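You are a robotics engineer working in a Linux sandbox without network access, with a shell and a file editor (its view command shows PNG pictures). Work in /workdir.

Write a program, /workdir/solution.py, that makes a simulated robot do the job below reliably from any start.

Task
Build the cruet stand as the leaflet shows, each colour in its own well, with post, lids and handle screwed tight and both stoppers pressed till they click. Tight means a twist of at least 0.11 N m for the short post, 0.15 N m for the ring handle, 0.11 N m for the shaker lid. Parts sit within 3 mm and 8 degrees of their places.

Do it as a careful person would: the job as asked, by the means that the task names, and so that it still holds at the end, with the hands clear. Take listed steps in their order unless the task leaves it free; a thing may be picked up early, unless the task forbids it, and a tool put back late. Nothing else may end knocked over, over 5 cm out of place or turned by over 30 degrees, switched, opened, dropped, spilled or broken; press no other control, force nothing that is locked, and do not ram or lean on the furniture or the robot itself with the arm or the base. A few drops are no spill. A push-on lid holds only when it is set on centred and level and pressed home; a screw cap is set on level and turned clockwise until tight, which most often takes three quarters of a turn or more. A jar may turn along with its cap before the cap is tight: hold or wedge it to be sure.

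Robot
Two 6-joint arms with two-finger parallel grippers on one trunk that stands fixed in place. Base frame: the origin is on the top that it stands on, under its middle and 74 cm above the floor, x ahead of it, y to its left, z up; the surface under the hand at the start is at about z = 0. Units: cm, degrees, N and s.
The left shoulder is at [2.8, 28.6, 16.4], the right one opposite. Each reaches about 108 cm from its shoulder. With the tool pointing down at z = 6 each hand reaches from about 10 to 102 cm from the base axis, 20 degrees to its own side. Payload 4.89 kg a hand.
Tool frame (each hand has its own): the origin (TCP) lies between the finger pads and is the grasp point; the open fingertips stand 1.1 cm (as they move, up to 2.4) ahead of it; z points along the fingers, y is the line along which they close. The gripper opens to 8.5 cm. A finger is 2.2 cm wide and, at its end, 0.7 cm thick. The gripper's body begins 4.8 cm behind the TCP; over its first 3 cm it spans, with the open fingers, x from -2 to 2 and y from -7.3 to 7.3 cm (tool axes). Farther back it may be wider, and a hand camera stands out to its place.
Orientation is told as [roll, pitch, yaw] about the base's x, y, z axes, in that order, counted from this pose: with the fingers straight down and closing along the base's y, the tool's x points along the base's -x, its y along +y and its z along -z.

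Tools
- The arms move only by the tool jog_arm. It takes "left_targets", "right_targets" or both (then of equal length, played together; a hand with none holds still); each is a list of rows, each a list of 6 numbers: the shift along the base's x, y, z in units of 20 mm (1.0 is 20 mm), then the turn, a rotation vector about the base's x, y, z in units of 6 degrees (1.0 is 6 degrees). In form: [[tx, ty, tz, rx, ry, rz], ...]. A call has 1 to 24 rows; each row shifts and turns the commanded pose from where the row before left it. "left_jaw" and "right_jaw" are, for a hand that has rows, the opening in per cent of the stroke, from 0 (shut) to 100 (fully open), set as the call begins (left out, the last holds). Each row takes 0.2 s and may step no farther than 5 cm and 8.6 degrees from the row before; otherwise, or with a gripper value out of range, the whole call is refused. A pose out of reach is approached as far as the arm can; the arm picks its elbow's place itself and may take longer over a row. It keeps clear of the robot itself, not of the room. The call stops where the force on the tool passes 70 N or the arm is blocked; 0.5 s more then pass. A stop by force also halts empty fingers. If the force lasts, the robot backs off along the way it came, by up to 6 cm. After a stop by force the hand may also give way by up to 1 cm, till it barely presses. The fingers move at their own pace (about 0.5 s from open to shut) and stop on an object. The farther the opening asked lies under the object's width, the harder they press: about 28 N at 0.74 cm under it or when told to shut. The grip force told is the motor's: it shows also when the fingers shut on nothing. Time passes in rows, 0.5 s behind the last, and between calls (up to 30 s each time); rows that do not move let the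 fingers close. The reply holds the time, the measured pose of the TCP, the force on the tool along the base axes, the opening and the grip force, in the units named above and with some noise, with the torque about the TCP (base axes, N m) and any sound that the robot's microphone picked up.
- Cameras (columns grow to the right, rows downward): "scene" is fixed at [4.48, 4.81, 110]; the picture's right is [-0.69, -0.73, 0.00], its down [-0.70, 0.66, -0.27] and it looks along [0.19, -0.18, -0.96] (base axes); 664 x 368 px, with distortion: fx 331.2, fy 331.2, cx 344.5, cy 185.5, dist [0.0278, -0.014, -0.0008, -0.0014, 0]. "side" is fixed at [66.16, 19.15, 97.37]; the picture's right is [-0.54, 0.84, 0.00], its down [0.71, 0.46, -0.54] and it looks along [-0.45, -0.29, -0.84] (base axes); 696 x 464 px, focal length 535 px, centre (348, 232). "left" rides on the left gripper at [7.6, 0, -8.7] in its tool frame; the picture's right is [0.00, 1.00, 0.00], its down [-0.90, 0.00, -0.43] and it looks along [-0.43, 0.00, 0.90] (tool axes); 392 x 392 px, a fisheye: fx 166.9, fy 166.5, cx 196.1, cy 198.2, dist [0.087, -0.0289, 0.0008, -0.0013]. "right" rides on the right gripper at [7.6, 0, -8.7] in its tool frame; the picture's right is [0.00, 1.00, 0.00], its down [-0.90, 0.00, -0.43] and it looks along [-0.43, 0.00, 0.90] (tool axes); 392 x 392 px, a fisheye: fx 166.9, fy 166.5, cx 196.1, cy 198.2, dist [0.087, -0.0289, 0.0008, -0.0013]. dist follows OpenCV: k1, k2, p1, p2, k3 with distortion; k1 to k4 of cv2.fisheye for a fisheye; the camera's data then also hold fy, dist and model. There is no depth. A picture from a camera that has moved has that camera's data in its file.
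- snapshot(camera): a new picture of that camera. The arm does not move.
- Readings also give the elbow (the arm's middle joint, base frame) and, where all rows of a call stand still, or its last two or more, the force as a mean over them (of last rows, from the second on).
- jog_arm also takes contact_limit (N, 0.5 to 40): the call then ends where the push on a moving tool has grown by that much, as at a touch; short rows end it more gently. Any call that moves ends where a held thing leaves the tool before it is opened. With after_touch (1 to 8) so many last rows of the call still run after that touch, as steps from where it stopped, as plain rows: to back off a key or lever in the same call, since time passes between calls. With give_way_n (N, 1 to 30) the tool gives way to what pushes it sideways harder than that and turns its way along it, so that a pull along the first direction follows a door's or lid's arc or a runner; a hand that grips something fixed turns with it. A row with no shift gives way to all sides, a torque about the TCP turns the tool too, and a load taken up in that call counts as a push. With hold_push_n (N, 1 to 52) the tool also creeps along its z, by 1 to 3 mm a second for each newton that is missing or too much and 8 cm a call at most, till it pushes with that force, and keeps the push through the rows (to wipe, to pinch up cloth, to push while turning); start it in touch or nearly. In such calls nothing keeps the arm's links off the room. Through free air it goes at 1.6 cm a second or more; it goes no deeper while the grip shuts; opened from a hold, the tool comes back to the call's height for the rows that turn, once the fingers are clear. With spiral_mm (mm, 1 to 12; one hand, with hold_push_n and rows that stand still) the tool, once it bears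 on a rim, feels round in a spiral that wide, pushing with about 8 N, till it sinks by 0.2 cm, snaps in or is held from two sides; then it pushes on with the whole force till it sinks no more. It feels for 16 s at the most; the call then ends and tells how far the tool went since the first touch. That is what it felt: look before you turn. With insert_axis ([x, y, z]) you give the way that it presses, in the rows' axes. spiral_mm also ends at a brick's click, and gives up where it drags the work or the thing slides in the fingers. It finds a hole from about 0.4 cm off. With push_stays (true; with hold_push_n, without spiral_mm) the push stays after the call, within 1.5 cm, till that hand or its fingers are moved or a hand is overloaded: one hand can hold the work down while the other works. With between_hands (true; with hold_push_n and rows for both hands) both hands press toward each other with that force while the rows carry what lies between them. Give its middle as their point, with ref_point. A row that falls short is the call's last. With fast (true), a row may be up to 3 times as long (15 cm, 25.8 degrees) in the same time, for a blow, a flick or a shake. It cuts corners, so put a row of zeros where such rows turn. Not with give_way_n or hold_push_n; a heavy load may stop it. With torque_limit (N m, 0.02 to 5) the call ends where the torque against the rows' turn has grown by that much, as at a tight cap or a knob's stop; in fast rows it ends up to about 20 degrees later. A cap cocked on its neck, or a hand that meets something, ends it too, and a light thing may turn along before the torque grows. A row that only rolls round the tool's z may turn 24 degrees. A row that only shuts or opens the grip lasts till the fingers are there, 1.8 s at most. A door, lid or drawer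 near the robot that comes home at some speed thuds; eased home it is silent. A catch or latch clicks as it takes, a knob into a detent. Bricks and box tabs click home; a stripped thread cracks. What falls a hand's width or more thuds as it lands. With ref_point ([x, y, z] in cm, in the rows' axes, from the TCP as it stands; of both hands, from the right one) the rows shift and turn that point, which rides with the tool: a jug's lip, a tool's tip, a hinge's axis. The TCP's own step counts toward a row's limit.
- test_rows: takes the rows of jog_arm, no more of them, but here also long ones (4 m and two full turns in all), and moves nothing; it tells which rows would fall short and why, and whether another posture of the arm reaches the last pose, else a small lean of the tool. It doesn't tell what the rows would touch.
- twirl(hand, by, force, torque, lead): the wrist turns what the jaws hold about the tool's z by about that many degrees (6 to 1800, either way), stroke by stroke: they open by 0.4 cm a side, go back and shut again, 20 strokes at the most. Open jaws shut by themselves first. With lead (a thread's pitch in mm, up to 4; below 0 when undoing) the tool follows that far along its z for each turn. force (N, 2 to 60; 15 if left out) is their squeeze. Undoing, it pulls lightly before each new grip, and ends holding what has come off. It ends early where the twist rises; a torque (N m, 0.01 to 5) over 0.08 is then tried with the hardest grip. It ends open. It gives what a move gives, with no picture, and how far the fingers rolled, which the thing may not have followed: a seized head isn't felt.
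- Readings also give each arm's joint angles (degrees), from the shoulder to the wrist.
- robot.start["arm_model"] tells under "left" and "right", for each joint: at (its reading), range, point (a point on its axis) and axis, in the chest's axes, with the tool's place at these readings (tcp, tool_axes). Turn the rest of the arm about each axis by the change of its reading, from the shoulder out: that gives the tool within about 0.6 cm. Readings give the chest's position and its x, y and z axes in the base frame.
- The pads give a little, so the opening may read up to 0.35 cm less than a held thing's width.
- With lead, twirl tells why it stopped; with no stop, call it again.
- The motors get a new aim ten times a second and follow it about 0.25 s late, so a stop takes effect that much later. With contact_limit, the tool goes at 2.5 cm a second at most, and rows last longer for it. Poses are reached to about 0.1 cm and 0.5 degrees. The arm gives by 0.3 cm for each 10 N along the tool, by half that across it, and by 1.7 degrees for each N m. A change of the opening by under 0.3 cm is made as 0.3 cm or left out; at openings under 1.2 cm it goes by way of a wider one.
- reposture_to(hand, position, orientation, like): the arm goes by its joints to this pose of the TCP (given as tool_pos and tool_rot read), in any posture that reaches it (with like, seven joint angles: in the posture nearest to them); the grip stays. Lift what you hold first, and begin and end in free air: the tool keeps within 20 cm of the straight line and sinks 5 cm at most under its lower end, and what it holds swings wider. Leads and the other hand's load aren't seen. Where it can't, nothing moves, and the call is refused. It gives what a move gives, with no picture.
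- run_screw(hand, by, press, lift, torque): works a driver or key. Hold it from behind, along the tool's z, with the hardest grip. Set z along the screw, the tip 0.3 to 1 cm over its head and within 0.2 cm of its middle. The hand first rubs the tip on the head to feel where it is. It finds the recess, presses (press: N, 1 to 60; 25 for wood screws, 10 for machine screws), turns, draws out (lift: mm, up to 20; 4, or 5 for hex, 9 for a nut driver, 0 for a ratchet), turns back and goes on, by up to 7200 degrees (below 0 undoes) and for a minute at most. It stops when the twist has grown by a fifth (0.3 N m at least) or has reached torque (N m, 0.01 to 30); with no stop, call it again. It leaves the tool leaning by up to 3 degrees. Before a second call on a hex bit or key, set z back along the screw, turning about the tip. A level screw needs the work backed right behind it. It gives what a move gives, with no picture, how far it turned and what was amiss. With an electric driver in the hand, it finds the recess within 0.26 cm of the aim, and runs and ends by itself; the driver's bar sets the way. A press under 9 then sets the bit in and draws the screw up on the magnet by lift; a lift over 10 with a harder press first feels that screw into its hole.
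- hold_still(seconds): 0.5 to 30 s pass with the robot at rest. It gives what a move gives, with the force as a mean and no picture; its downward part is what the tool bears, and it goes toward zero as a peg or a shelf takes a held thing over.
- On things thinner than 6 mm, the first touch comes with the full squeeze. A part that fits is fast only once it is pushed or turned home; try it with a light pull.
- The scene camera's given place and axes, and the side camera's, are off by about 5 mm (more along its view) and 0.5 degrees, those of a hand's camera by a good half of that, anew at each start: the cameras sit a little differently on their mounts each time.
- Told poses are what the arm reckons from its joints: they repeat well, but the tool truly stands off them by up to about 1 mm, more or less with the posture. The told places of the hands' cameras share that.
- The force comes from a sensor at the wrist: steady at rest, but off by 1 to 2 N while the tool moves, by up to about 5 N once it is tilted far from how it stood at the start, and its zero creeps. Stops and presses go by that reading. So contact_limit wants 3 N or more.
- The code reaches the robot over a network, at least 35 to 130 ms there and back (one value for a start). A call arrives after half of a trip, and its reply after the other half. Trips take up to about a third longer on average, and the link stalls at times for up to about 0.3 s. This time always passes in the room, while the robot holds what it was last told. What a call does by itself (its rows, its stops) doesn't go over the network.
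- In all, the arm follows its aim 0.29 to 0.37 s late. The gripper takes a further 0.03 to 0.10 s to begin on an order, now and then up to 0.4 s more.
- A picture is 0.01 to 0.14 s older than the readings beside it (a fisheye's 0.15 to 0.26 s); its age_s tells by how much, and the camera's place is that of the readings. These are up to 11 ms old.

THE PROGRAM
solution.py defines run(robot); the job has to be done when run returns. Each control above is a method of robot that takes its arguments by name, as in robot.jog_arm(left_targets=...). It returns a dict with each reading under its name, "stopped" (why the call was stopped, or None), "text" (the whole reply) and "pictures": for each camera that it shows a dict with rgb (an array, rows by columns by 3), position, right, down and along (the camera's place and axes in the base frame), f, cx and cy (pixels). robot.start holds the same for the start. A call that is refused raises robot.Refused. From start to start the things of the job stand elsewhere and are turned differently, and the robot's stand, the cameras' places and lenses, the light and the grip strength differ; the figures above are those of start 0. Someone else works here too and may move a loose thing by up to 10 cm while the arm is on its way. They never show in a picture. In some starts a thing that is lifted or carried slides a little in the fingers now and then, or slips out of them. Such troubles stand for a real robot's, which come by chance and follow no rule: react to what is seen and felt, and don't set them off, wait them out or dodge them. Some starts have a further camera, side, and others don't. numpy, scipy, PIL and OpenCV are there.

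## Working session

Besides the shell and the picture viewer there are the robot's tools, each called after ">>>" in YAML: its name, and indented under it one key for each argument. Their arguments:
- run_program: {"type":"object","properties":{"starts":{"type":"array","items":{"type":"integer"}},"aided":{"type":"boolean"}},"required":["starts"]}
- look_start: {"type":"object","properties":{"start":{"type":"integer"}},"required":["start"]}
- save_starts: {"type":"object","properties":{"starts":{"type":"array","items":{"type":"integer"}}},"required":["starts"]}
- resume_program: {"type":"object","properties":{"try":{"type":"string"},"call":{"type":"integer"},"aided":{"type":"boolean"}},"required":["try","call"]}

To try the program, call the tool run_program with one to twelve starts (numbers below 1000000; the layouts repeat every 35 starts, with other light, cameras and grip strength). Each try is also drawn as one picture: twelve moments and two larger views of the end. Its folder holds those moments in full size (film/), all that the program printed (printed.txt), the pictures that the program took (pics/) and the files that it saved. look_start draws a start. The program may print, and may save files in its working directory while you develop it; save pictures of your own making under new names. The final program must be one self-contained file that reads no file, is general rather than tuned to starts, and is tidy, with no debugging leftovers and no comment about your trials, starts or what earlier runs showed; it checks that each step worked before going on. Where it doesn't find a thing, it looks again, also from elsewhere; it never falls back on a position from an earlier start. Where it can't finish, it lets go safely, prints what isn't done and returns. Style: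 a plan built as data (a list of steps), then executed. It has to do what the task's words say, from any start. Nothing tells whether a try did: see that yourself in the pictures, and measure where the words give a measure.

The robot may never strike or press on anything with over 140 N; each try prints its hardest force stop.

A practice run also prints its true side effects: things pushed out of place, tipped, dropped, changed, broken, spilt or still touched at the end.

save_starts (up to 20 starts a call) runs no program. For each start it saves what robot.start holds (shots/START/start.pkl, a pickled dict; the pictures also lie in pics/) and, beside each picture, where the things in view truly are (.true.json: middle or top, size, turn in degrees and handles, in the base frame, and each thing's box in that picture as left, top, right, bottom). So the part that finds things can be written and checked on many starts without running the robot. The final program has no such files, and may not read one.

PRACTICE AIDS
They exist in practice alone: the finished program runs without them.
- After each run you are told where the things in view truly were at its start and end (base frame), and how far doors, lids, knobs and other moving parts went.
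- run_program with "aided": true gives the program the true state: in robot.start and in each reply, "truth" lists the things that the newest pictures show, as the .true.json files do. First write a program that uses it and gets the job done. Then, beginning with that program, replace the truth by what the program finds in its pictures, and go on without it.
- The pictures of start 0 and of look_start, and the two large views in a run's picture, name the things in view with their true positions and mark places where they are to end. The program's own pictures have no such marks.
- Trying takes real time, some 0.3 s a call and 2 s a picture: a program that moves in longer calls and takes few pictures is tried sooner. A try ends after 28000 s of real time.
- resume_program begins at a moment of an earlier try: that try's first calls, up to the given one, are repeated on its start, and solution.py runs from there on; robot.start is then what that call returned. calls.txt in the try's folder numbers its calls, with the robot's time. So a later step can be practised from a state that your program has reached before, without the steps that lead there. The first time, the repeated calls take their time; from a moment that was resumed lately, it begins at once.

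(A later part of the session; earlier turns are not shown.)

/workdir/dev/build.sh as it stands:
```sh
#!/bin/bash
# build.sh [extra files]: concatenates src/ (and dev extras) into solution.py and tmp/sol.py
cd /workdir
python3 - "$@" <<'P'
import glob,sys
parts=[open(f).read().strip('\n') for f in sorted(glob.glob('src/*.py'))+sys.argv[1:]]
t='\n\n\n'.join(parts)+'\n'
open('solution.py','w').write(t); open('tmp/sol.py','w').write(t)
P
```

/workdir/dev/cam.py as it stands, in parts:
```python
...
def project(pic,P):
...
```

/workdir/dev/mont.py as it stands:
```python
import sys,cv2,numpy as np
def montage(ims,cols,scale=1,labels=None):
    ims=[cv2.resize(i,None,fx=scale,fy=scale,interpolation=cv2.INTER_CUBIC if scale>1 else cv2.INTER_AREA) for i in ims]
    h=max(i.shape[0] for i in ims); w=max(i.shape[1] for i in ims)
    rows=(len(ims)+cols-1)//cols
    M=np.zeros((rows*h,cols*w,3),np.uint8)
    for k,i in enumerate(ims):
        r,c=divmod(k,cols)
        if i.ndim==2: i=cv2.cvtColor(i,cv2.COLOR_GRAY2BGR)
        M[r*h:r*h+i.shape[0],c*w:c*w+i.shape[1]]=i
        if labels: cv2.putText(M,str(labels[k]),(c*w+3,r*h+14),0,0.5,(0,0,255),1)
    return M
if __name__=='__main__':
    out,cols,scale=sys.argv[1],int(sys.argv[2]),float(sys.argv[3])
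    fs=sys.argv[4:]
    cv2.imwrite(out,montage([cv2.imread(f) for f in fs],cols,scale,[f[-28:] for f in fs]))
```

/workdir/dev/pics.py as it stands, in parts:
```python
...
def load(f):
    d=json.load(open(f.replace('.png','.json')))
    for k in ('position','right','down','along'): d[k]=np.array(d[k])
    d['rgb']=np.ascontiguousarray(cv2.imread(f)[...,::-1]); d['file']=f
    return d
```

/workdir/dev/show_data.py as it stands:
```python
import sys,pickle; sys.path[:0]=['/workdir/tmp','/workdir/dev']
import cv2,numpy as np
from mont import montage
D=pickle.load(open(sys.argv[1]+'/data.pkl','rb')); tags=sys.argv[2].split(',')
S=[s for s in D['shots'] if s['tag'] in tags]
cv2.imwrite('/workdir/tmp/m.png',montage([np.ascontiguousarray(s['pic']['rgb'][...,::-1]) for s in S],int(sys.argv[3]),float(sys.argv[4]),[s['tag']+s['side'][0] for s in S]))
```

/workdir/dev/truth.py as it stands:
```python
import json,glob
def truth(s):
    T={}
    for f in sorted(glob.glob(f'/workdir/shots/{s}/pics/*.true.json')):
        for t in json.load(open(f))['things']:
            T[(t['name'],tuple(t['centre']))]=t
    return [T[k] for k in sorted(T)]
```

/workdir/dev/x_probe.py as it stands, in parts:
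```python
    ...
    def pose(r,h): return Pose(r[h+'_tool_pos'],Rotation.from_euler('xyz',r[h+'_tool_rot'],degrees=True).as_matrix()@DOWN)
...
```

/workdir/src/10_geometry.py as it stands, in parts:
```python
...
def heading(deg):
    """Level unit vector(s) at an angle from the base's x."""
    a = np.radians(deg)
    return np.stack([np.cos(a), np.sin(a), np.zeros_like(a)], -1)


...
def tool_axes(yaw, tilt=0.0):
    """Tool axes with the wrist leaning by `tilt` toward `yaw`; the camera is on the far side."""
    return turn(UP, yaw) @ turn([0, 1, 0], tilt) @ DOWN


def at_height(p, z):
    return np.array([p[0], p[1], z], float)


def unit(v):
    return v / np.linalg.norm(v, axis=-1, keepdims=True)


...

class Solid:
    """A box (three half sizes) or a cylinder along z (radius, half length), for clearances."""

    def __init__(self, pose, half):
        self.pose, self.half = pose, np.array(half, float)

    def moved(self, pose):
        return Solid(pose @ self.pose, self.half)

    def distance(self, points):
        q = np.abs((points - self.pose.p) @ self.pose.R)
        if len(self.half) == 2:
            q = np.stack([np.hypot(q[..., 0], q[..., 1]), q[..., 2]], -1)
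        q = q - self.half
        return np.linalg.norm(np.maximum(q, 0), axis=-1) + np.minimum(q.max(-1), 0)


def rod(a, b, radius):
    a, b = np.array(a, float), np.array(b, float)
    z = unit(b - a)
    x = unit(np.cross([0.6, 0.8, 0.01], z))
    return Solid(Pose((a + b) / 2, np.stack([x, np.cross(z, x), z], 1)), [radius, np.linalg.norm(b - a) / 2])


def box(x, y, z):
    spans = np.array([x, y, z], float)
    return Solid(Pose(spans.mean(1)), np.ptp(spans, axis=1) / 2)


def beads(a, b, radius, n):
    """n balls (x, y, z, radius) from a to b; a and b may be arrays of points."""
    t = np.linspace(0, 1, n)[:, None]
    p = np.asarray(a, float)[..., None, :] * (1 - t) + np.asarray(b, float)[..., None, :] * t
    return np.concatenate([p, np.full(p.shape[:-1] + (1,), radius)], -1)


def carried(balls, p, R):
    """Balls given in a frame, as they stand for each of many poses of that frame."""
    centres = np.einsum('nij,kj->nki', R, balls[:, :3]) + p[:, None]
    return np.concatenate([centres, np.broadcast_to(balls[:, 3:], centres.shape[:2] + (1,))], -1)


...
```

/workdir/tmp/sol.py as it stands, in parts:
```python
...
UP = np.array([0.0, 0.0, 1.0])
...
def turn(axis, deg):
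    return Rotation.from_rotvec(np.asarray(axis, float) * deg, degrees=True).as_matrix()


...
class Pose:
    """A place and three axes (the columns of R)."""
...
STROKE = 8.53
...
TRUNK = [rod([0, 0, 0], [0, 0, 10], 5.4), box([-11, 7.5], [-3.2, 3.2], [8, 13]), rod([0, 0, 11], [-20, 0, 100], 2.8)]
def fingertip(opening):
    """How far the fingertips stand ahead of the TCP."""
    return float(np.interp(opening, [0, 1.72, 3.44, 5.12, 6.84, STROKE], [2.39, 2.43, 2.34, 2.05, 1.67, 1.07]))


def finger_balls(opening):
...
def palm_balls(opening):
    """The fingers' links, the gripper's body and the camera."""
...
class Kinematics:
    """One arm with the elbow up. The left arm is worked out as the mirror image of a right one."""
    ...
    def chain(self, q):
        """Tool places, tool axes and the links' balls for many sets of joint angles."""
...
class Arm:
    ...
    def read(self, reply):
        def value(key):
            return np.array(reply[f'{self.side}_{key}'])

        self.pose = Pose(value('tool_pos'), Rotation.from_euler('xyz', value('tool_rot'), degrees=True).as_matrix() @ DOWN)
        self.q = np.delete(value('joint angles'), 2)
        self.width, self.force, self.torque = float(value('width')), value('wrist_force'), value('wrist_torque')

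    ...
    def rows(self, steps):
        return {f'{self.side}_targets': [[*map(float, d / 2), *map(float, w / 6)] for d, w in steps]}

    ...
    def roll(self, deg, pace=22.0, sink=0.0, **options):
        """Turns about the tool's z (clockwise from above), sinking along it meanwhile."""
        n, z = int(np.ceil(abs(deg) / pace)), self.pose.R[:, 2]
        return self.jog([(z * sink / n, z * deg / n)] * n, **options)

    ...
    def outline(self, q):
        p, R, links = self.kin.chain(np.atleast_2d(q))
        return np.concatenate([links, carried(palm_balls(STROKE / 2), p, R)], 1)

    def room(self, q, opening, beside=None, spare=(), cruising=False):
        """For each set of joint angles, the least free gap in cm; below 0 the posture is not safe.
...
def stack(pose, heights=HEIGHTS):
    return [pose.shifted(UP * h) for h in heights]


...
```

View /workdir/tmp/m.png

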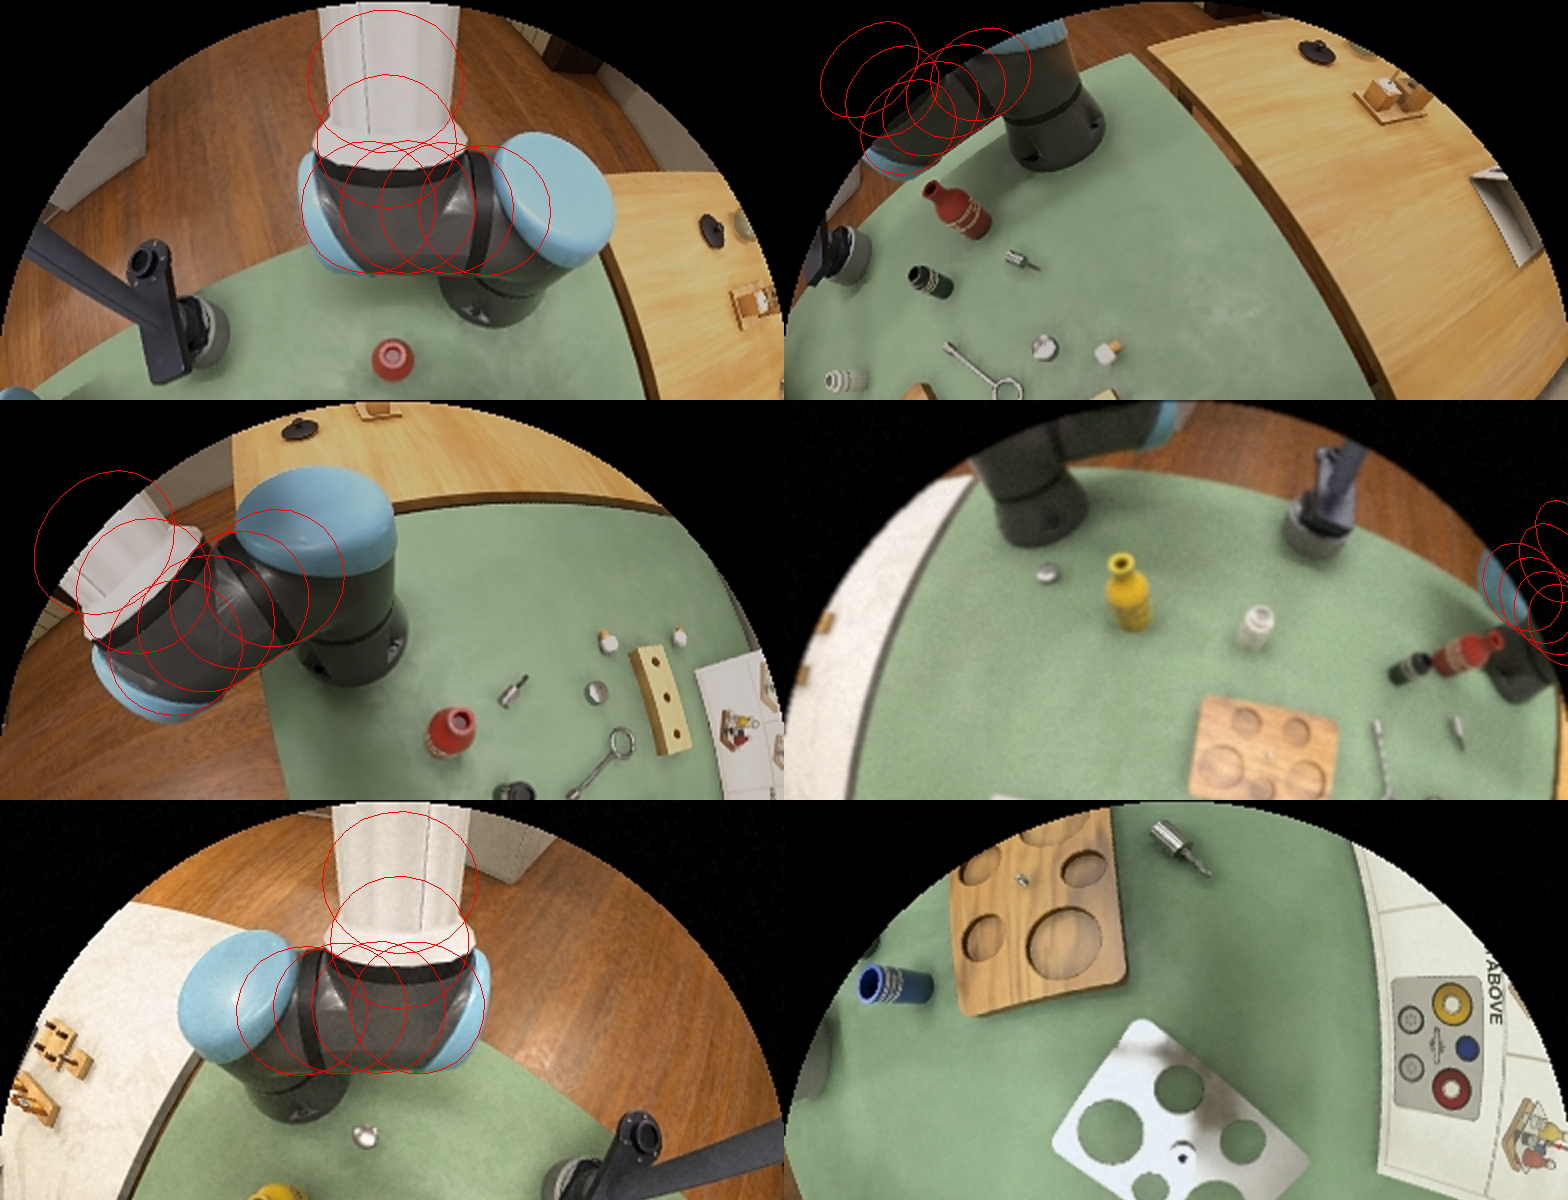

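```bash
cd /workdir
cat > dev/vdata.py <<'P'
import sys,pickle,glob; sys.path[:0]=['/workdir/tmp','/workdir/dev']
import numpy as np
from truth import truth
RUNS=['028_start41','029_start57']+['030_start%d'%s for s in (36,37,39,43,45,66)]
def data(run):
    D=pickle.load(open(f'/workdir/runs/{run}/data.pkl','rb')); D['layout']=int(run.split('start')[1])%35; D['truth']=truth(D['layout']); return D
P
python3 - <<'P'
import sys; sys.path[:0]=['/workdir/tmp','/workdir/dev']
from vdata import *; from sol import *; import cam; from mont import montage
ims=[]
names=['short post','ring handle','shaker lid','cruet stopper','salt shaker','pepper shaker','toothpick cup','guard plate']
for run in RUNS:
    D=data(run); S=[s for s in D['shots'] if s['tag'] in('survey','first')]
    for n in names:
        t=[t for t in D['truth'] if t['name']==n][0]; c=np.array(t['centre'])
        def ok(s):
            q=cam.project(s['pic'],c); return 30<q[0]<360 and 30<q[1]<215
        L=sorted([s for s in S if ok(s)],key=lambda s:np.linalg.norm(s['pic']['position']-c))
        for s in (L+L)[:2]:
            q=cam.project(s['pic'],c); ims.append(cv2.resize(cv2.getRectSubPix(np.ascontiguousarray(s['pic']['rgb'][...,::-1]),(48,48),tuple(q)),None,fx=2,fy=2,interpolation=cv2.INTER_CUBIC))
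        if not L: ims+= [np.zeros((96,96,3),np.uint8)]*2
cv2.imwrite('/workdir/tmp/m.png',montage(ims,16))
P
```

```text
(no output)
```

View /workdir/tmp/m.png

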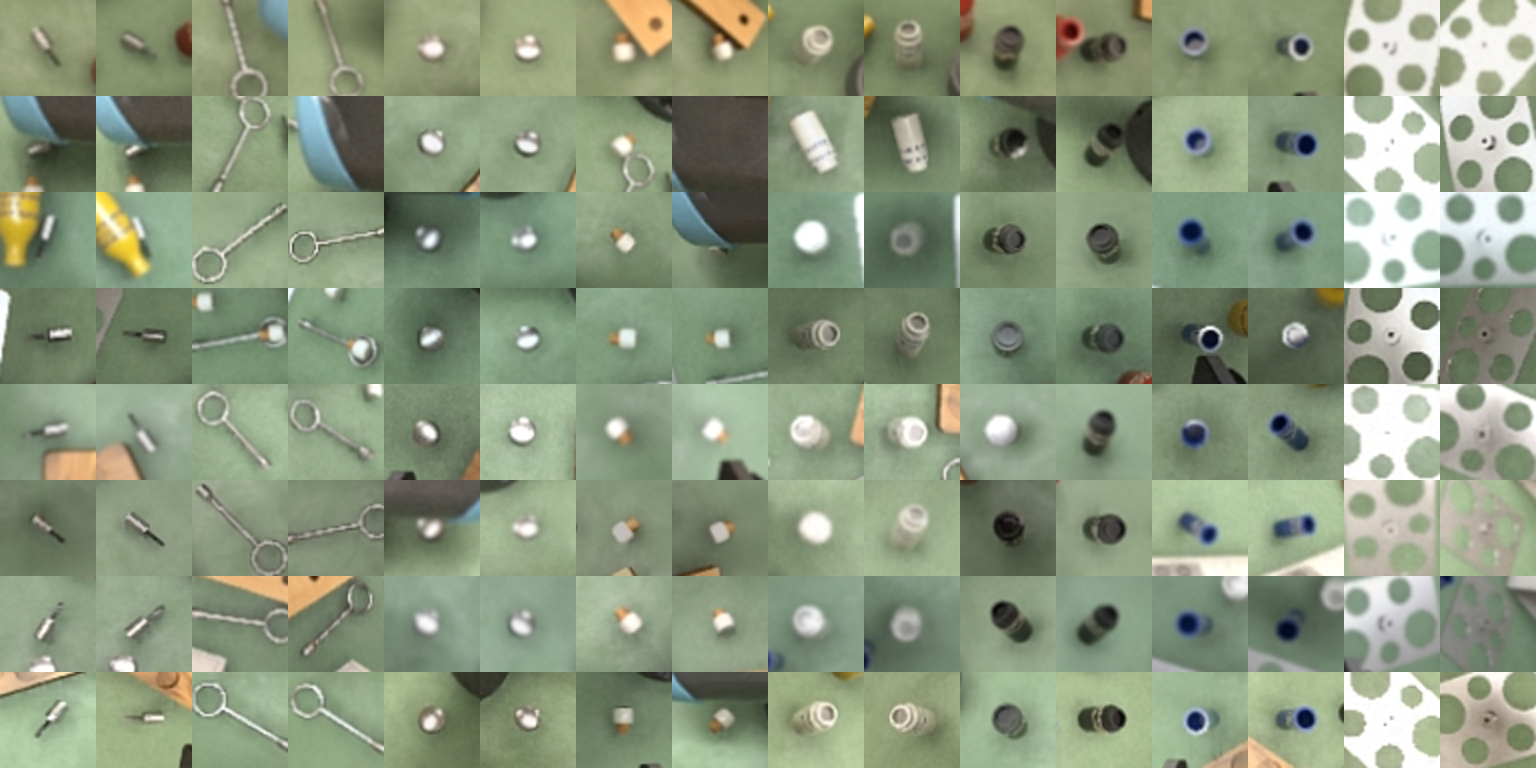

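```bash
cd /workdir && cat > dev/stats0.py <<'P'
import sys; sys.path[:0]=['/workdir/tmp','/workdir/dev']
from vdata import *; from sol import *; import cam; from mont import montage
def tint_of(rgb):
    light=np.log(rgb.astype(np.float32)+10)
    t=np.dstack([light[...,0]-light[...,1],light[...,2]-light[...,1],light[...,1]])
    t[...,:2]=cv2.GaussianBlur(t[...,:2],(0,0),.7)
    green=(t[...,0]<-.06)&(t[...,1]<-.06)&(t[...,2]>3.6)
    mat=np.median(t[green],0); g0=mat.copy()
    for tol in (.13,.09):
        w=((np.linalg.norm((t-mat)[...,:2],axis=2)<tol)&(np.abs((t-mat)[...,2])<tol*5)).astype(np.float32)[...,None]
        b=lambda a:cv2.GaussianBlur(a,(0,0),9).reshape(392,392,-1)
        mat=(b(t*w)+.02*g0)/(b(w)+.02)
    return t-mat,g0,w[...,0]
pts={'cruet stand foot':[(7,5,2),(-7,-4,2),(2,0,2),(-2,0,2)],'guard plate':[(7,-4,.3),(-7,-4,.3),(0,-3,.3)],'oil cruet':[(0,0,1.5),(0,0,8)],'vinegar cruet':[(0,0,1.5),(0,0,8)],'salt shaker':[(0,0,1.5),(0,0,4)],'pepper shaker':[(0,0,1.5),(0,0,4)],'toothpick cup':[(0,0,1.5),(0,0,4)],'shaker lid':[(0,0,1),(.7,0,1),(-.7,0,1)],'cruet stopper':[(0,0,1.2)],'short post':[(0,0,.9)],'ring handle':[(0,0,.6)],'parts block':[(2.5,0,2.4),(-2.5,0,2.4)]}
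V={k:[] for k in pts}; G=[]; TB=[]; ims=[]
for run in RUNS:
    D=data(run)
    for i,s in enumerate(D['shots']):
        if s['tag']!='survey': continue
        d,g0,w=tint_of(s['pic']['rgb']); G.append(g0); TB.append(d[w>0].std(0))
        if i==6: ims.append(np.clip(128+d[...,[1,2,0]]*[300,80,300],0,255).astype(np.uint8)[:260])
        for t in D['truth']:
            if t['name'] not in pts or (t['tilt']>45 and t['size'][2]>6 and 'handle' not in t['name']): continue
            P=Pose([*t['centre'][:2],0],turn(UP,t['yaw']))(pts[t['name']])
            if np.linalg.norm(P[0]-s['pic']['position'])>50: continue
            for q in cam.project(s['pic'],P).round().astype(int):
                if 60<q[0]<330 and 60<q[1]<215: V[t['name']].append(d[q[1],q[0]])
np.set_printoptions(precision=2,suppress=True)
print('table',np.percentile(G,[0,10,50,90,100],axis=0).T,'noise',np.percentile(TB,[10,50,90],axis=0).T)
for k,v in V.items(): print(k,len(v),*np.percentile(v,[10,25,50,75,90],axis=0).T)
cv2.imwrite('/workdir/tmp/m.png',montage(ims,4))
P
python3 dev/stats0.py
```

```text
table [[-0.2  -0.18 -0.13 -0.1  -0.07]
 [-0.31 -0.29 -0.22 -0.17 -0.17]
 [ 4.76  4.93  5.09  5.21  5.29]] noise [[0.01 0.01 0.01]
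 [0.01 0.01 0.01]
 [0.06 0.06 0.07]]
cruet stand foot 71 [0.31 0.33 0.35 0.38 0.39] [-0.24 -0.21 -0.14 -0.09 -0.05] [-0.01  0.05  0.1   0.14  0.19]
guard plate 48 [0.08 0.1  0.13 0.15 0.16] [0.14 0.16 0.18 0.2  0.22] [0.1  0.23 0.36 0.43 0.51]
oil cruet 26 [0.27 0.29 0.32 0.34 0.37] [-1.07 -0.97 -0.81 -0.53 -0.43] [-0.39 -0.26 -0.16  0.01  0.04]
vinegar cruet 48 [0.42 0.54 0.79 0.91 0.98] [-0.12 -0.09 -0.05 -0.01  0.01] [-1.11 -1.02 -0.87 -0.56 -0.31]
salt shaker 36 [0.1  0.11 0.12 0.14 0.15] [0.08 0.1  0.12 0.14 0.16] [-0.15 -0.04  0.08  0.36  0.48]
pepper shaker 43 [0.07 0.09 0.11 0.12 0.15] [0.   0.04 0.09 0.14 0.17] [-1.22 -1.05 -0.74 -0.48 -0.3 ]
toothpick cup 38 [-0.14 -0.07 -0.01  0.04  0.08] [0.22 0.28 0.41 0.51 0.61] [-0.97 -0.84 -0.57 -0.43 -0.23]
shaker lid 129 [0.1  0.12 0.13 0.15 0.16] [0.13 0.15 0.17 0.2  0.22] [-0.29  0.09  0.33  0.43  0.63]
cruet stopper 36 [0.11 0.13 0.15 0.17 0.26] [0.   0.1  0.15 0.18 0.19] [-0.14  0.18  0.37  0.45  0.5 ]
short post 22 [0.06 0.08 0.09 0.11 0.12] [0.03 0.08 0.1  0.13 0.14] [-0.42 -0.34 -0.23  0.11  0.17]
ring handle 14 [0.05 0.07 0.07 0.08 0.1 ] [0.06 0.08 0.1  0.12 0.15] [-0.43  0.04  0.12  0.22  0.31]
parts block 40 [0.22 0.25 0.3  0.32 0.34] [-0.18 -0.18 -0.16 -0.14 -0.11] [0.25 0.28 0.31 0.35 0.38]
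```

View /workdir/tmp/m.png

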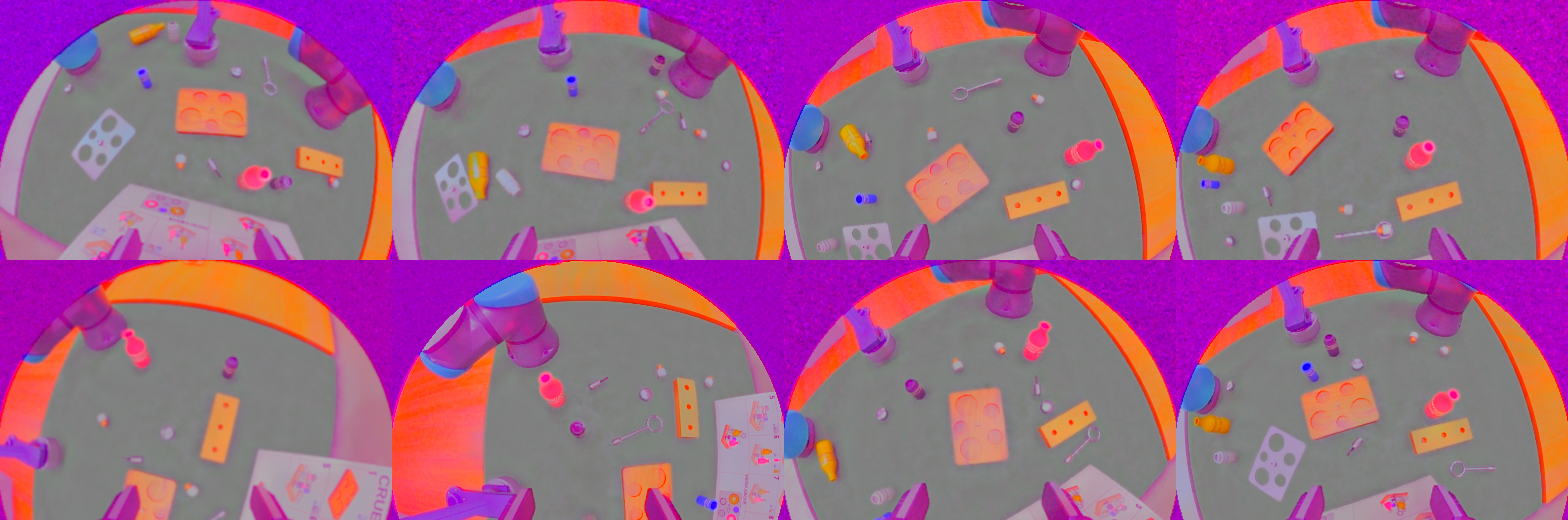

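```bash
cd /workdir && python3 - <<'P'
import re
s=open('src/10_geometry.py').read()
s=s.replace('''class Solid:
    """A box (three half sizes) or a cylinder along z (radius, half length), for clearances."""

    def __init__(self, pose, half):
        self.pose, self.half = pose, np.array(half, float)

    def moved(self, pose):
        return Solid(pose @ self.pose, self.half)
''','''class Solid:
    """A box (three half sizes) or a cylinder along z (radius, half length)."""

    def __init__(self, pose, half, colour='grey'):
        self.pose, self.half, self.colour = pose, np.array(half, float), colour

    def moved(self, pose):
        return Solid(pose @ self.pose, self.half, self.colour)

    def skin(self, margin):
        """Points on the edges of the solid, grown by a margin."""
        half = self.half + margin
        if len(half) == 2:
            points = heading(np.arange(0.0, 360, 22.5))[:, None] * half[0] + np.outer([-1, 0, 1], UP) * half[1]
        else:
            points = np.array(list(itertools.product((-1, -0.5, 0, 0.5, 1), repeat=3))) * half
        return self.pose(points.reshape(-1, 3))
''')
s=s.replace('''def rod(a, b, radius):''','''def rod(a, b, radius, colour='grey'):''').replace("[radius, np.linalg.norm(b - a) / 2])","[radius, np.linalg.norm(b - a) / 2], colour)")
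s=s.replace('''def box(x, y, z):''','''def box(x, y, z, colour='grey'):''').replace("np.ptp(spans, axis=1) / 2)","np.ptp(spans, axis=1) / 2, colour)")
s=s.replace('''def unit(v):''','''def ramp(x, low, high):
    return np.clip((x - low) / (high - low), 0, 1)


def unit(v):''')
open('src/10_geometry.py','w').write(s)
P
cat > src/30_parts.py <<'P'
# ----------------------------------------------------------------------------- the parts

def drum(radius, low, high, colour='grey'):
    return Solid(Pose([0, 0, (low + high) / 2]), [radius, (high - low) / 2], colour)


def slab(length, width, low, high, colour='grey'):
    return box([-length / 2, length / 2], [-width / 2, width / 2], [low, high], colour)


@dataclass
class Kind:
    """A part's shape in its own frame: z up as it is fitted, the origin under its middle."""
    solids: list
    cuts: tuple             # heights at which the standing part is compared with the pictures
    width: float = 0.0      # between the pads, gripped from above
    tips: float = 0.0       # where the fingertips are then
    top: float = 0.0        # the upper end of what the pads may take in a slanted grip
    rolls: bool = False     # it is round and may lie on its side
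    holes: tuple = ()

    @property
    def height(self):
        return max(s.skin(0)[:, 2].max() for s in self.solids)

    @property
    def axis_height(self):
        """Of the part lying on its side."""
        return max(self.width / 2, 0.5)

    def top_grip(self, yaw):
        return Pose(UP * (self.tips + fingertip(self.width)), tool_axes(yaw))

    def slanted_grip(self, yaw, slant, depth, flip):
        """The tool leans toward `yaw` by `slant`; a corner of the pads passes the axis by `depth`."""
        R = tool_axes(yaw + 180, -slant) if flip else tool_axes(yaw, slant)
        sin, cos = np.sin(np.radians(slant)), np.cos(np.radians(slant))
        z = max(self.top - depth * cos / sin, 0.3 + 2.2 * sin)
        tip = UP * (z - 1.1 * sin) - heading(yaw) * (depth - 1.1 * cos)
        return Pose(tip - R[:, 2] * fingertip(self.width), R)


def shaker(colour):
    return Kind([drum(1.7, 0, 6.0, colour), drum(1.3, 6.0, 7.0, colour)], (0.3, 3.0, 5.7), 3.4, 4.5, 5.4, True)


def cruet(colour):
    return Kind([drum(2.5, 0, 7.6, colour), drum(1.9, 7.6, 9.0, colour), drum(1.25, 9.0, 11.8, colour)],
                (0.4, 7.0, 11.5), 5.0, 5.6, 6.8, True)


# Where the leaflet puts each vessel, in the frame of the foot: x, y and the radius of the plate's hole.
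WELLS = {'cup': (0.0, 4.0, 1.55), 'pepper': (3.15, -3.5, 1.85), 'salt': (-3.15, -3.5, 1.85),
         'vinegar': (5.2, 2.2, 2.65), 'oil': (-5.2, 2.2, 2.65)}
FOOT_TOP, WELL_FLOOR, PLATE_SEAT, PLATE_TOP, STUD_TOP = 2.0, 1.2, 4.6, 4.9, 7.4
LENGTH, WIDTH, CORNER = 17.6, 12.4, 1.0
RING_HEIGHT, RING_RADIUS = 12.0, 1.9
RING = [[RING_RADIUS * np.sin(a), 0, RING_HEIGHT + RING_RADIUS * np.cos(a)] for a in np.linspace(0, 2 * np.pi, 11)]

LEAFLET = Kind([Solid(Pose([7.7, 0, 12.9], turn([0, 1, 0], 30)), [0.6, 21.0, 15.3]),
                box([4, 21], [-21, 21], [0, 6]), box([12, 21], [-21, 21], [0, 20])], (0.5, 7.0))
FOOT = Kind([slab(LENGTH, WIDTH, 0, FOOT_TOP, 'wood'), drum(0.3, FOOT_TOP, 3.2)], (0.1, 1.9))
BLOCK = Kind([slab(16.0, 5.6, 0, 2.4, 'wood')], (0.1, 2.3))
PLATE = Kind([slab(LENGTH, WIDTH, 0, 0.3), drum(1.0, 0.3, 1.8)], (0.2,), 2.0, 0.55, 1.8, holes=tuple(WELLS.values()))
POST = Kind([drum(0.9, 0, 2.6), drum(0.3, 2.6, 5.4)], (0.2, 2.4, 5.0), 1.75, 0.6, 2.55, True)
CUP = Kind([drum(1.4, 0, 6.2, 'blue')], (0.3, 3.0, 5.9), 2.8, 4.4, 5.2, True)
LID = Kind([drum(1.64, 0, 1.7)], (0.8,), 3.28, 0.3, 1.3)
STOPPER = Kind([drum(0.68, 0, 1.3, 'wood'), drum(1.25, 1.3, 3.3, 'white')], (1.5, 3.1), 2.5, 1.55, 3.2, True)
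HANDLE = Kind([drum(0.65, 0, 2.0), drum(0.34, 2.0, RING_HEIGHT - RING_RADIUS)]
              + [rod(a, b, 0.34) for a, b in zip(RING, RING[1:])], (), 0.68, 10.1, 7.0, True)

# Large things come first: they are looked for in this order.
KINDS = {'leaflet': LEAFLET, 'foot': FOOT, 'block': BLOCK, 'plate': PLATE, 'vinegar': cruet('red'),
         'oil': cruet('yellow'), 'cup': CUP, 'pepper': shaker('black'), 'salt': shaker('white'), 'handle': HANDLE,
         'lid 1': LID, 'lid 2': LID, 'stopper 1': STOPPER, 'stopper 2': STOPPER, 'post': POST}


def on_side(place, yaw):
    """The pose of a part that lies with its top toward `yaw`, its own y pointing up."""
    z = heading(yaw)
    return Pose(place, np.stack([np.cross(UP, z), UP, z], 1))


class Thing:
    def __init__(self, name):
        self.name, self.kind = name, KINDS[name]
        self.pose = None        # in the base frame; None while it is unknown or in a hand
        self.fitted = False

    @property
    def upright(self):
        return self.pose.R[2, 2] > 0.7

    def solids(self):
        return [] if self.pose is None else [s.moved(self.pose) for s in self.kind.solids]

    def balls(self):
        """Balls that cover the part, in its own frame."""
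        balls = []
        for s in self.kind.solids:
            if len(s.half) == 2:
                r, h = s.half
                reach = max(h - r / 2, 0)
                balls.append(beads(s.pose(-UP * reach), s.pose(UP * reach), r * 1.1, 1 + int(2 * reach / max(r, 1))))
            else:
                for y in (-1, 0, 1):
                    balls.append(beads(s.pose(s.half * [-1, y, 0]), s.pose(s.half * [1, y, 0]), 1.0, 7))
        return np.concatenate(balls)
P
cat > src/40_vision.py <<'P'
# ----------------------------------------------------------------------------- reading the pictures

def blur(image, sigma):
    return cv2.GaussianBlur(image, (0, 0), sigma).reshape(image.shape)


def against_mat(rgb):
    """Log red/green, log blue/green and log brightness of each pixel, less those of the green mat round it."""
    light = np.log(rgb.astype(np.float32) + 10)
    tint = np.dstack([blur(light[..., c] - light[..., 1], 0.6) for c in (0, 2)] + [light[..., 1]])
    green = (tint[..., 0] < -0.03) & (tint[..., 0] + tint[..., 1] < -0.14) & (tint[..., 1] > -0.5) & (tint[..., 2] > 4)
    mat = whole = np.median(tint[green], 0) if green.sum() > 500 else np.float32([-0.13, -0.22, 5.1])
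    for tolerance in (0.12, 0.07):
        off = tint - mat
        bare = ((np.hypot(off[..., 0], off[..., 1]) < tolerance) & (np.abs(off[..., 2]) < 0.55)).astype(np.float32)[..., None]
        mat = (blur(tint * bare, 9) + 0.02 * whole) / (blur(bare, 9) + 0.02)
    return tint - mat


def colour_maps(tint):
    """For each colour of the parts: 1 where a pixel has it, 0 on the mat, about a half on anything else."""
    red, blue, light = np.moveaxis(tint, 2, 0)
    hue = np.degrees(np.arctan2(blue, red))
    strength = np.hypot(red, blue)
    foreign = np.clip(ramp(strength, 0.025, 0.15) + ramp(light, 0.15, 0.55) + ramp(-light, 0.35, 0.9), 0, 1)
    plain = 1 - ramp(strength, 0.04, 0.08)
    grey = np.maximum(ramp(hue, 0, 25) * ramp(-hue, -85, -68), plain) * ramp(-strength, -0.45, -0.33)
    deep = ramp(red, 0.42, 0.6) * ramp(hue, -35, -20)
    shares = {'grey': grey, 'white': grey * ramp(light, -0.45, -0.15), 'black': grey * ramp(-light, 0.1, 0.5),
              'wood': ramp(-hue, -20, 0) * ramp(hue, -58, -45) * (1 - deep * ramp(-light, 0.3, 0.6)) * (1 - plain),
              'yellow': ramp(-hue, 42, 55) * (1 - plain), 'red': deep, 'blue': ramp(hue, 62, 76) * (1 - plain)}
    maps = {name: foreign * (0.4 + 0.6 * share) for name, share in shares.items()}
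    return {**maps, 'mat': 1 - foreign}


class View:
    """One picture of a hand's fisheye camera."""

    def __init__(self, picture, mount, balls, solids):
        """`mount` corrects the camera's told place; the balls and solids (the robot) block the sight."""
        self.told = Pose(picture['position'], np.stack([picture[k] for k in ('right', 'down', 'along')], 1))
        self.camera = self.told @ mount
        self.focus, self.centre = np.array([picture['f'], picture['fy']]), np.array([picture['cx'], picture['cy']])
        self.lens = np.r_[picture['dist'][::-1], 1]
        self.tint = against_mat(picture['rgb'])
        self.maps = colour_maps(self.tint)
        self.shape = self.tint.shape[:2]
        self.shadows = {}

        offset = (np.indices(self.shape)[::-1].transpose(1, 2, 0) - self.centre) / self.focus
        radius, angles = np.linalg.norm(offset, axis=2) + 1e-9, np.linspace(0, 1.3, 200)
        angle = np.interp(radius, angles * np.polyval(self.lens, angles ** 2), angles)
        self.rays = np.dstack([offset * (np.sin(angle) / radius)[..., None], np.cos(angle)]) @ self.camera.R.T
        self.free = (radius * self.focus[0] < self.shape[0] / 2 - 8) & ~self.behind_balls(balls) & ~self.behind(solids, 0.8)

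    def pixels(self, points, camera=None):
        camera = camera or self.camera
        local = (points - camera.p) @ camera.R
        across = np.hypot(local[..., 0], local[..., 1]) + 1e-9
        angle = np.minimum(np.arctan2(across, local[..., 2]), 1.5)
        return local[..., :2] * (angle * np.polyval(self.lens, angle ** 2) / across)[..., None] * self.focus + self.centre

    def sample(self, image, points):
        """The image at a two-dimensional array of points in the room."""
        return cv2.remap(image.astype(np.float32), self.pixels(points).astype(np.float32), None, cv2.INTER_LINEAR)

    def behind_balls(self, balls):
        offset = balls[:, :3] - self.camera.p
        reach = (offset ** 2).sum(1) - balls[:, 3] ** 2
        offset = offset[reach > 0] / np.sqrt(reach[reach > 0])[:, None]
        hit = (self.rays[::2, ::2].astype(np.float32) @ offset.T.astype(np.float32)).max(2) > 1
        return cv2.dilate(cv2.resize(hit.astype(np.uint8), self.shape[::-1], interpolation=cv2.INTER_NEAREST), np.ones((5, 5))) > 0

    def behind(self, solids, margin):
        mask = np.zeros(self.shape, np.uint8)
        for solid in solids:
            points = solid.skin(margin)
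            points = points[unit(points - self.camera.p) @ self.camera.R[:, 2] > 0.1]
            if len(points) > 2:
                cv2.fillConvexPoly(mask, cv2.convexHull(np.round(self.pixels(points) * 8).astype(np.int32)), 1, shift=3)
        return mask > 0

    def clear_of(self, things):
        """The pixels that show neither the robot nor any of these things."""
        clear = self.free.copy()
        for thing in things:
            if thing.pose is not None:
                if thing.pose not in self.shadows:
                    self.shadows[thing.pose] = self.behind(thing.solids(), 0.01 * np.linalg.norm(thing.pose.p - self.camera.p))
                clear &= ~self.shadows[thing.pose]
        return clear

    def keep_to(self, outline):
        """Gives up the pixels that look past the table's convex outline."""
        ground = self.camera.p[:2] + self.rays[..., :2] * (self.camera.p[2] / np.maximum(-self.rays[..., 2:], 0.01))
        self.free &= inside(outline, ground) > 0.7


def inside(outline, points):
    """How deep the points lie within a convex outline that runs counter-clockwise."""
    sides = unit(np.roll(outline, -1, 0) - outline)
    normals = np.stack([-sides[:, 1], sides[:, 0]], 1)
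    return (points[..., :2] @ normals.T - (outline * normals).sum(1)).min(-1)


def plane(centre, radius, step, z):
    """A square of points, with x along the columns and y along the rows."""
    ticks = np.arange(-int(radius / step), int(radius / step) + 1) * step
    x, y = np.meshgrid(centre[0] + ticks, centre[1] + ticks)
    return np.dstack([x, y, np.full_like(x, z)])


def fuse(views, masks, colours, points):
    """How well each point is seen at all (0 to 1), and that times the mean of each colour's map over the views."""
    total = np.zeros(points.shape[:2] + (1 + len(colours),), np.float32)
    for view, mask in zip(views, masks):
        offset = view.camera.p - points
        weight = (40 * offset[..., 2] / (offset ** 2).sum(2)) ** 2
        layers = np.dstack([mask] + [view.maps[c] * mask for c in colours])
        total += view.sample(layers, points) * weight[..., None]
    return np.moveaxis(total / (total[..., :1] + 0.08), 2, 0)


def table_outline(views):
    points = plane([35, 0], 90, 1.0, 0)
    seen, mat = fuse(views, [v.free for v in views], ['mat'], points)
    bare = ndimage.binary_opening((mat > 0.7 * seen) & (seen > 0.25), iterations=2)
    labels, _ = ndimage.label(ndimage.binary_dilation(bare, iterations=2))
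    sizes = np.bincount(labels[bare], minlength=1)
    hull = cv2.convexHull(points[bare & (sizes[labels] > 0.1 * sizes.max())][:, :2].astype(np.float32), clockwise=False)
    return cv2.approxPolyDP(hull, 0.5, True)[:, 0].astype(float)


@dataclass
class Match:
    pose: Pose
    gain: float         # the area of foreign colour that the part explains, less the mat that it would cover
    quality: float      # the gain as a share of the most it could be
    seen: float         # the share of the part that was in sight


class Stance:
    """A part standing or lying, and its level sections for matching against the fused views."""

    def __init__(self, kind, lying, floor=0.0):
        self.kind, self.lying = kind, lying
        self.pose = on_side([-kind.height / 2, 0, floor + kind.axis_height], 0) if lying else Pose(UP * floor)
        self.cuts = [floor + z for z in ((kind.axis_height,) if lying else kind.cuts)]
        self.solids = [s.moved(self.pose) for s in kind.solids]
        self.radius = max(np.linalg.norm(s.skin(0)[:, :2], axis=1).max() for s in self.solids)
        self.round = kind.width > 0 and not (lying or kind.holes)

    def sections(self, z, radius, step, softness):
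        points, found = plane([0, 0], radius, step, z), {}
        for s in self.solids:
            found[s.colour] = np.maximum(found.get(s.colour, 0), ramp(-s.distance(points), -step / 2, step / 2) * (s.distance(points) < step))
        for x, y, r in self.kind.holes:
            found['grey'] *= ramp(np.hypot(points[..., 0] - x, points[..., 1] - y), r - step / 2, r + step / 2)
        return {c: blur(m.astype(np.float32), softness / step) for c, m in found.items() if m.max() > 0.6}

    def match(self, views, masks, centre, reach, step, yaws):
        """The best place within `reach` of the centre, among the given yaws."""
        softness = 0.007 * min(np.linalg.norm(v.camera.p - at_height(centre, 0)) for v in views) + 0.3 * step
        pad = (int((self.radius + 2 * softness) / step) + 1.5) * step
        span = (int(reach / step) + int(pad / step) + 0.5) * step
        gain, most, whole = 0, 0, 0
        for z in self.cuts:
            sections = self.sections(z, pad, step, softness)
            seen, *maps = fuse(views, masks, list(sections), plane(centre, span, step, z))
            for section, colour in zip(sections.values(), maps):
                middle = (len(section) // 2,) * 2
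                turned = [cv2.warpAffine(section, cv2.getRotationMatrix2D(middle, -yaw, 1), section.shape) for yaw in yaws]
                most = most + np.array([cv2.matchTemplate(seen, t * t, cv2.TM_CCORR) for t in turned])
                gain = gain + np.array([cv2.matchTemplate(colour, 2 * t, cv2.TM_CCORR) for t in turned])
                whole += (section ** 2).sum()
        gain = gain - most
        k, row, column = best = np.unravel_index(gain.argmax(), gain.shape)
        place = at_height(centre, 0) + (np.array([column, row, 0]) - np.array([1, 1, 0]) * (gain.shape[1] // 2)) * step
        return place, yaws[k], Match(Pose(place, turn(UP, yaws[k])) @ self.pose, gain[best] * step ** 2,
                                     gain[best] / max(most[best], 1e-3), most[best] / whole)

    def search(self, views, masks, centre, reach, yaw=0.0, swing=180.0):
        """Matches coarsely, then finely round the best coarse match."""
        coarse = max(0.4 if reach > 20 else 0.2, self.radius / 30)
        for step in (coarse, coarse / 2, max(0.06, self.radius / 120)):
            pitch = min(np.degrees(1.5 * step / self.radius), 15)
            yaws = [0.0] if self.round else yaw + np.arange(-int(swing / pitch), int(swing / pitch) + 1) * pitch
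            centre, yaw, found = self.match(views, masks, centre, reach, step, yaws)
            reach, swing = 2 * step, 1.5 * pitch
        return found
P
cat > dev/tv.py <<'P'
import sys,time; sys.path[:0]=['/workdir/tmp','/workdir/dev']
from vdata import *; from sol import *; import sol; from mont import montage; from overlay import draw_solid
exec(open('/workdir/dev/aid.py').read().split('class Eyes')[0])
def mkview(D,s,mount=None):
    S=D['start']; B=[]; ped=[]
    for side in ('left','right'):
        K=Kinematics(S['arm_model'][side],np.array(S['chest position'])); p,R,L=K.chain(s['q'][side][None])
        w=s['w'] if side==s['side'] else STROKE
        hand=np.concatenate([finger_balls(w),palm_balls(w)[:(-4 if side==s['side'] else None)]])
        L=L[0]+[0,0,0,.6]
        B+=[L if side!=s['side'] else L[:-8],carried(hand,p,R)[0]+[0,0,0,.15]]; ped.append(rod(at_height(K.base,0),K.base+UP*6.5,7.0))
    v=View(s['pic'],mount or Pose([0,0,0]),np.concatenate(B),TRUNK+ped); v.rgb=s['pic']['rgb']; v.pic=s['pic']; v.tag=s['tag']; v.side=s['side']
    return v
def show(v,mask):
    im=np.ascontiguousarray(v.rgb[...,::-1]).copy(); im[~mask]=(im[~mask]*.6+np.array([100,0,100])).astype(np.uint8); return im
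if __name__=='__main__':
    D=data(RUNS[int(sys.argv[1])]); t=time.time()
    V=[mkview(D,s) for s in D['shots'] if s['tag'] in('first','survey')]; print(time.time()-t)
    O=table_outline(V); print(O)
    for v in V: v.keep_to(O)
    cv2.imwrite('/workdir/tmp/m.png',montage([show(v,v.free) for v in V[1:13]],4))
P
dev/build.sh && python3 dev/tv.py 0
```

```text
1.3232767581939697
[[ 65.  66.]
 [ 58.  70.]
 [-19.  70.]
 [-21.  68.]
 [-21. -49.]
 [-19. -51.]
 [ 65. -52.]
 [ 67. -50.]
 [ 67.  64.]]
```

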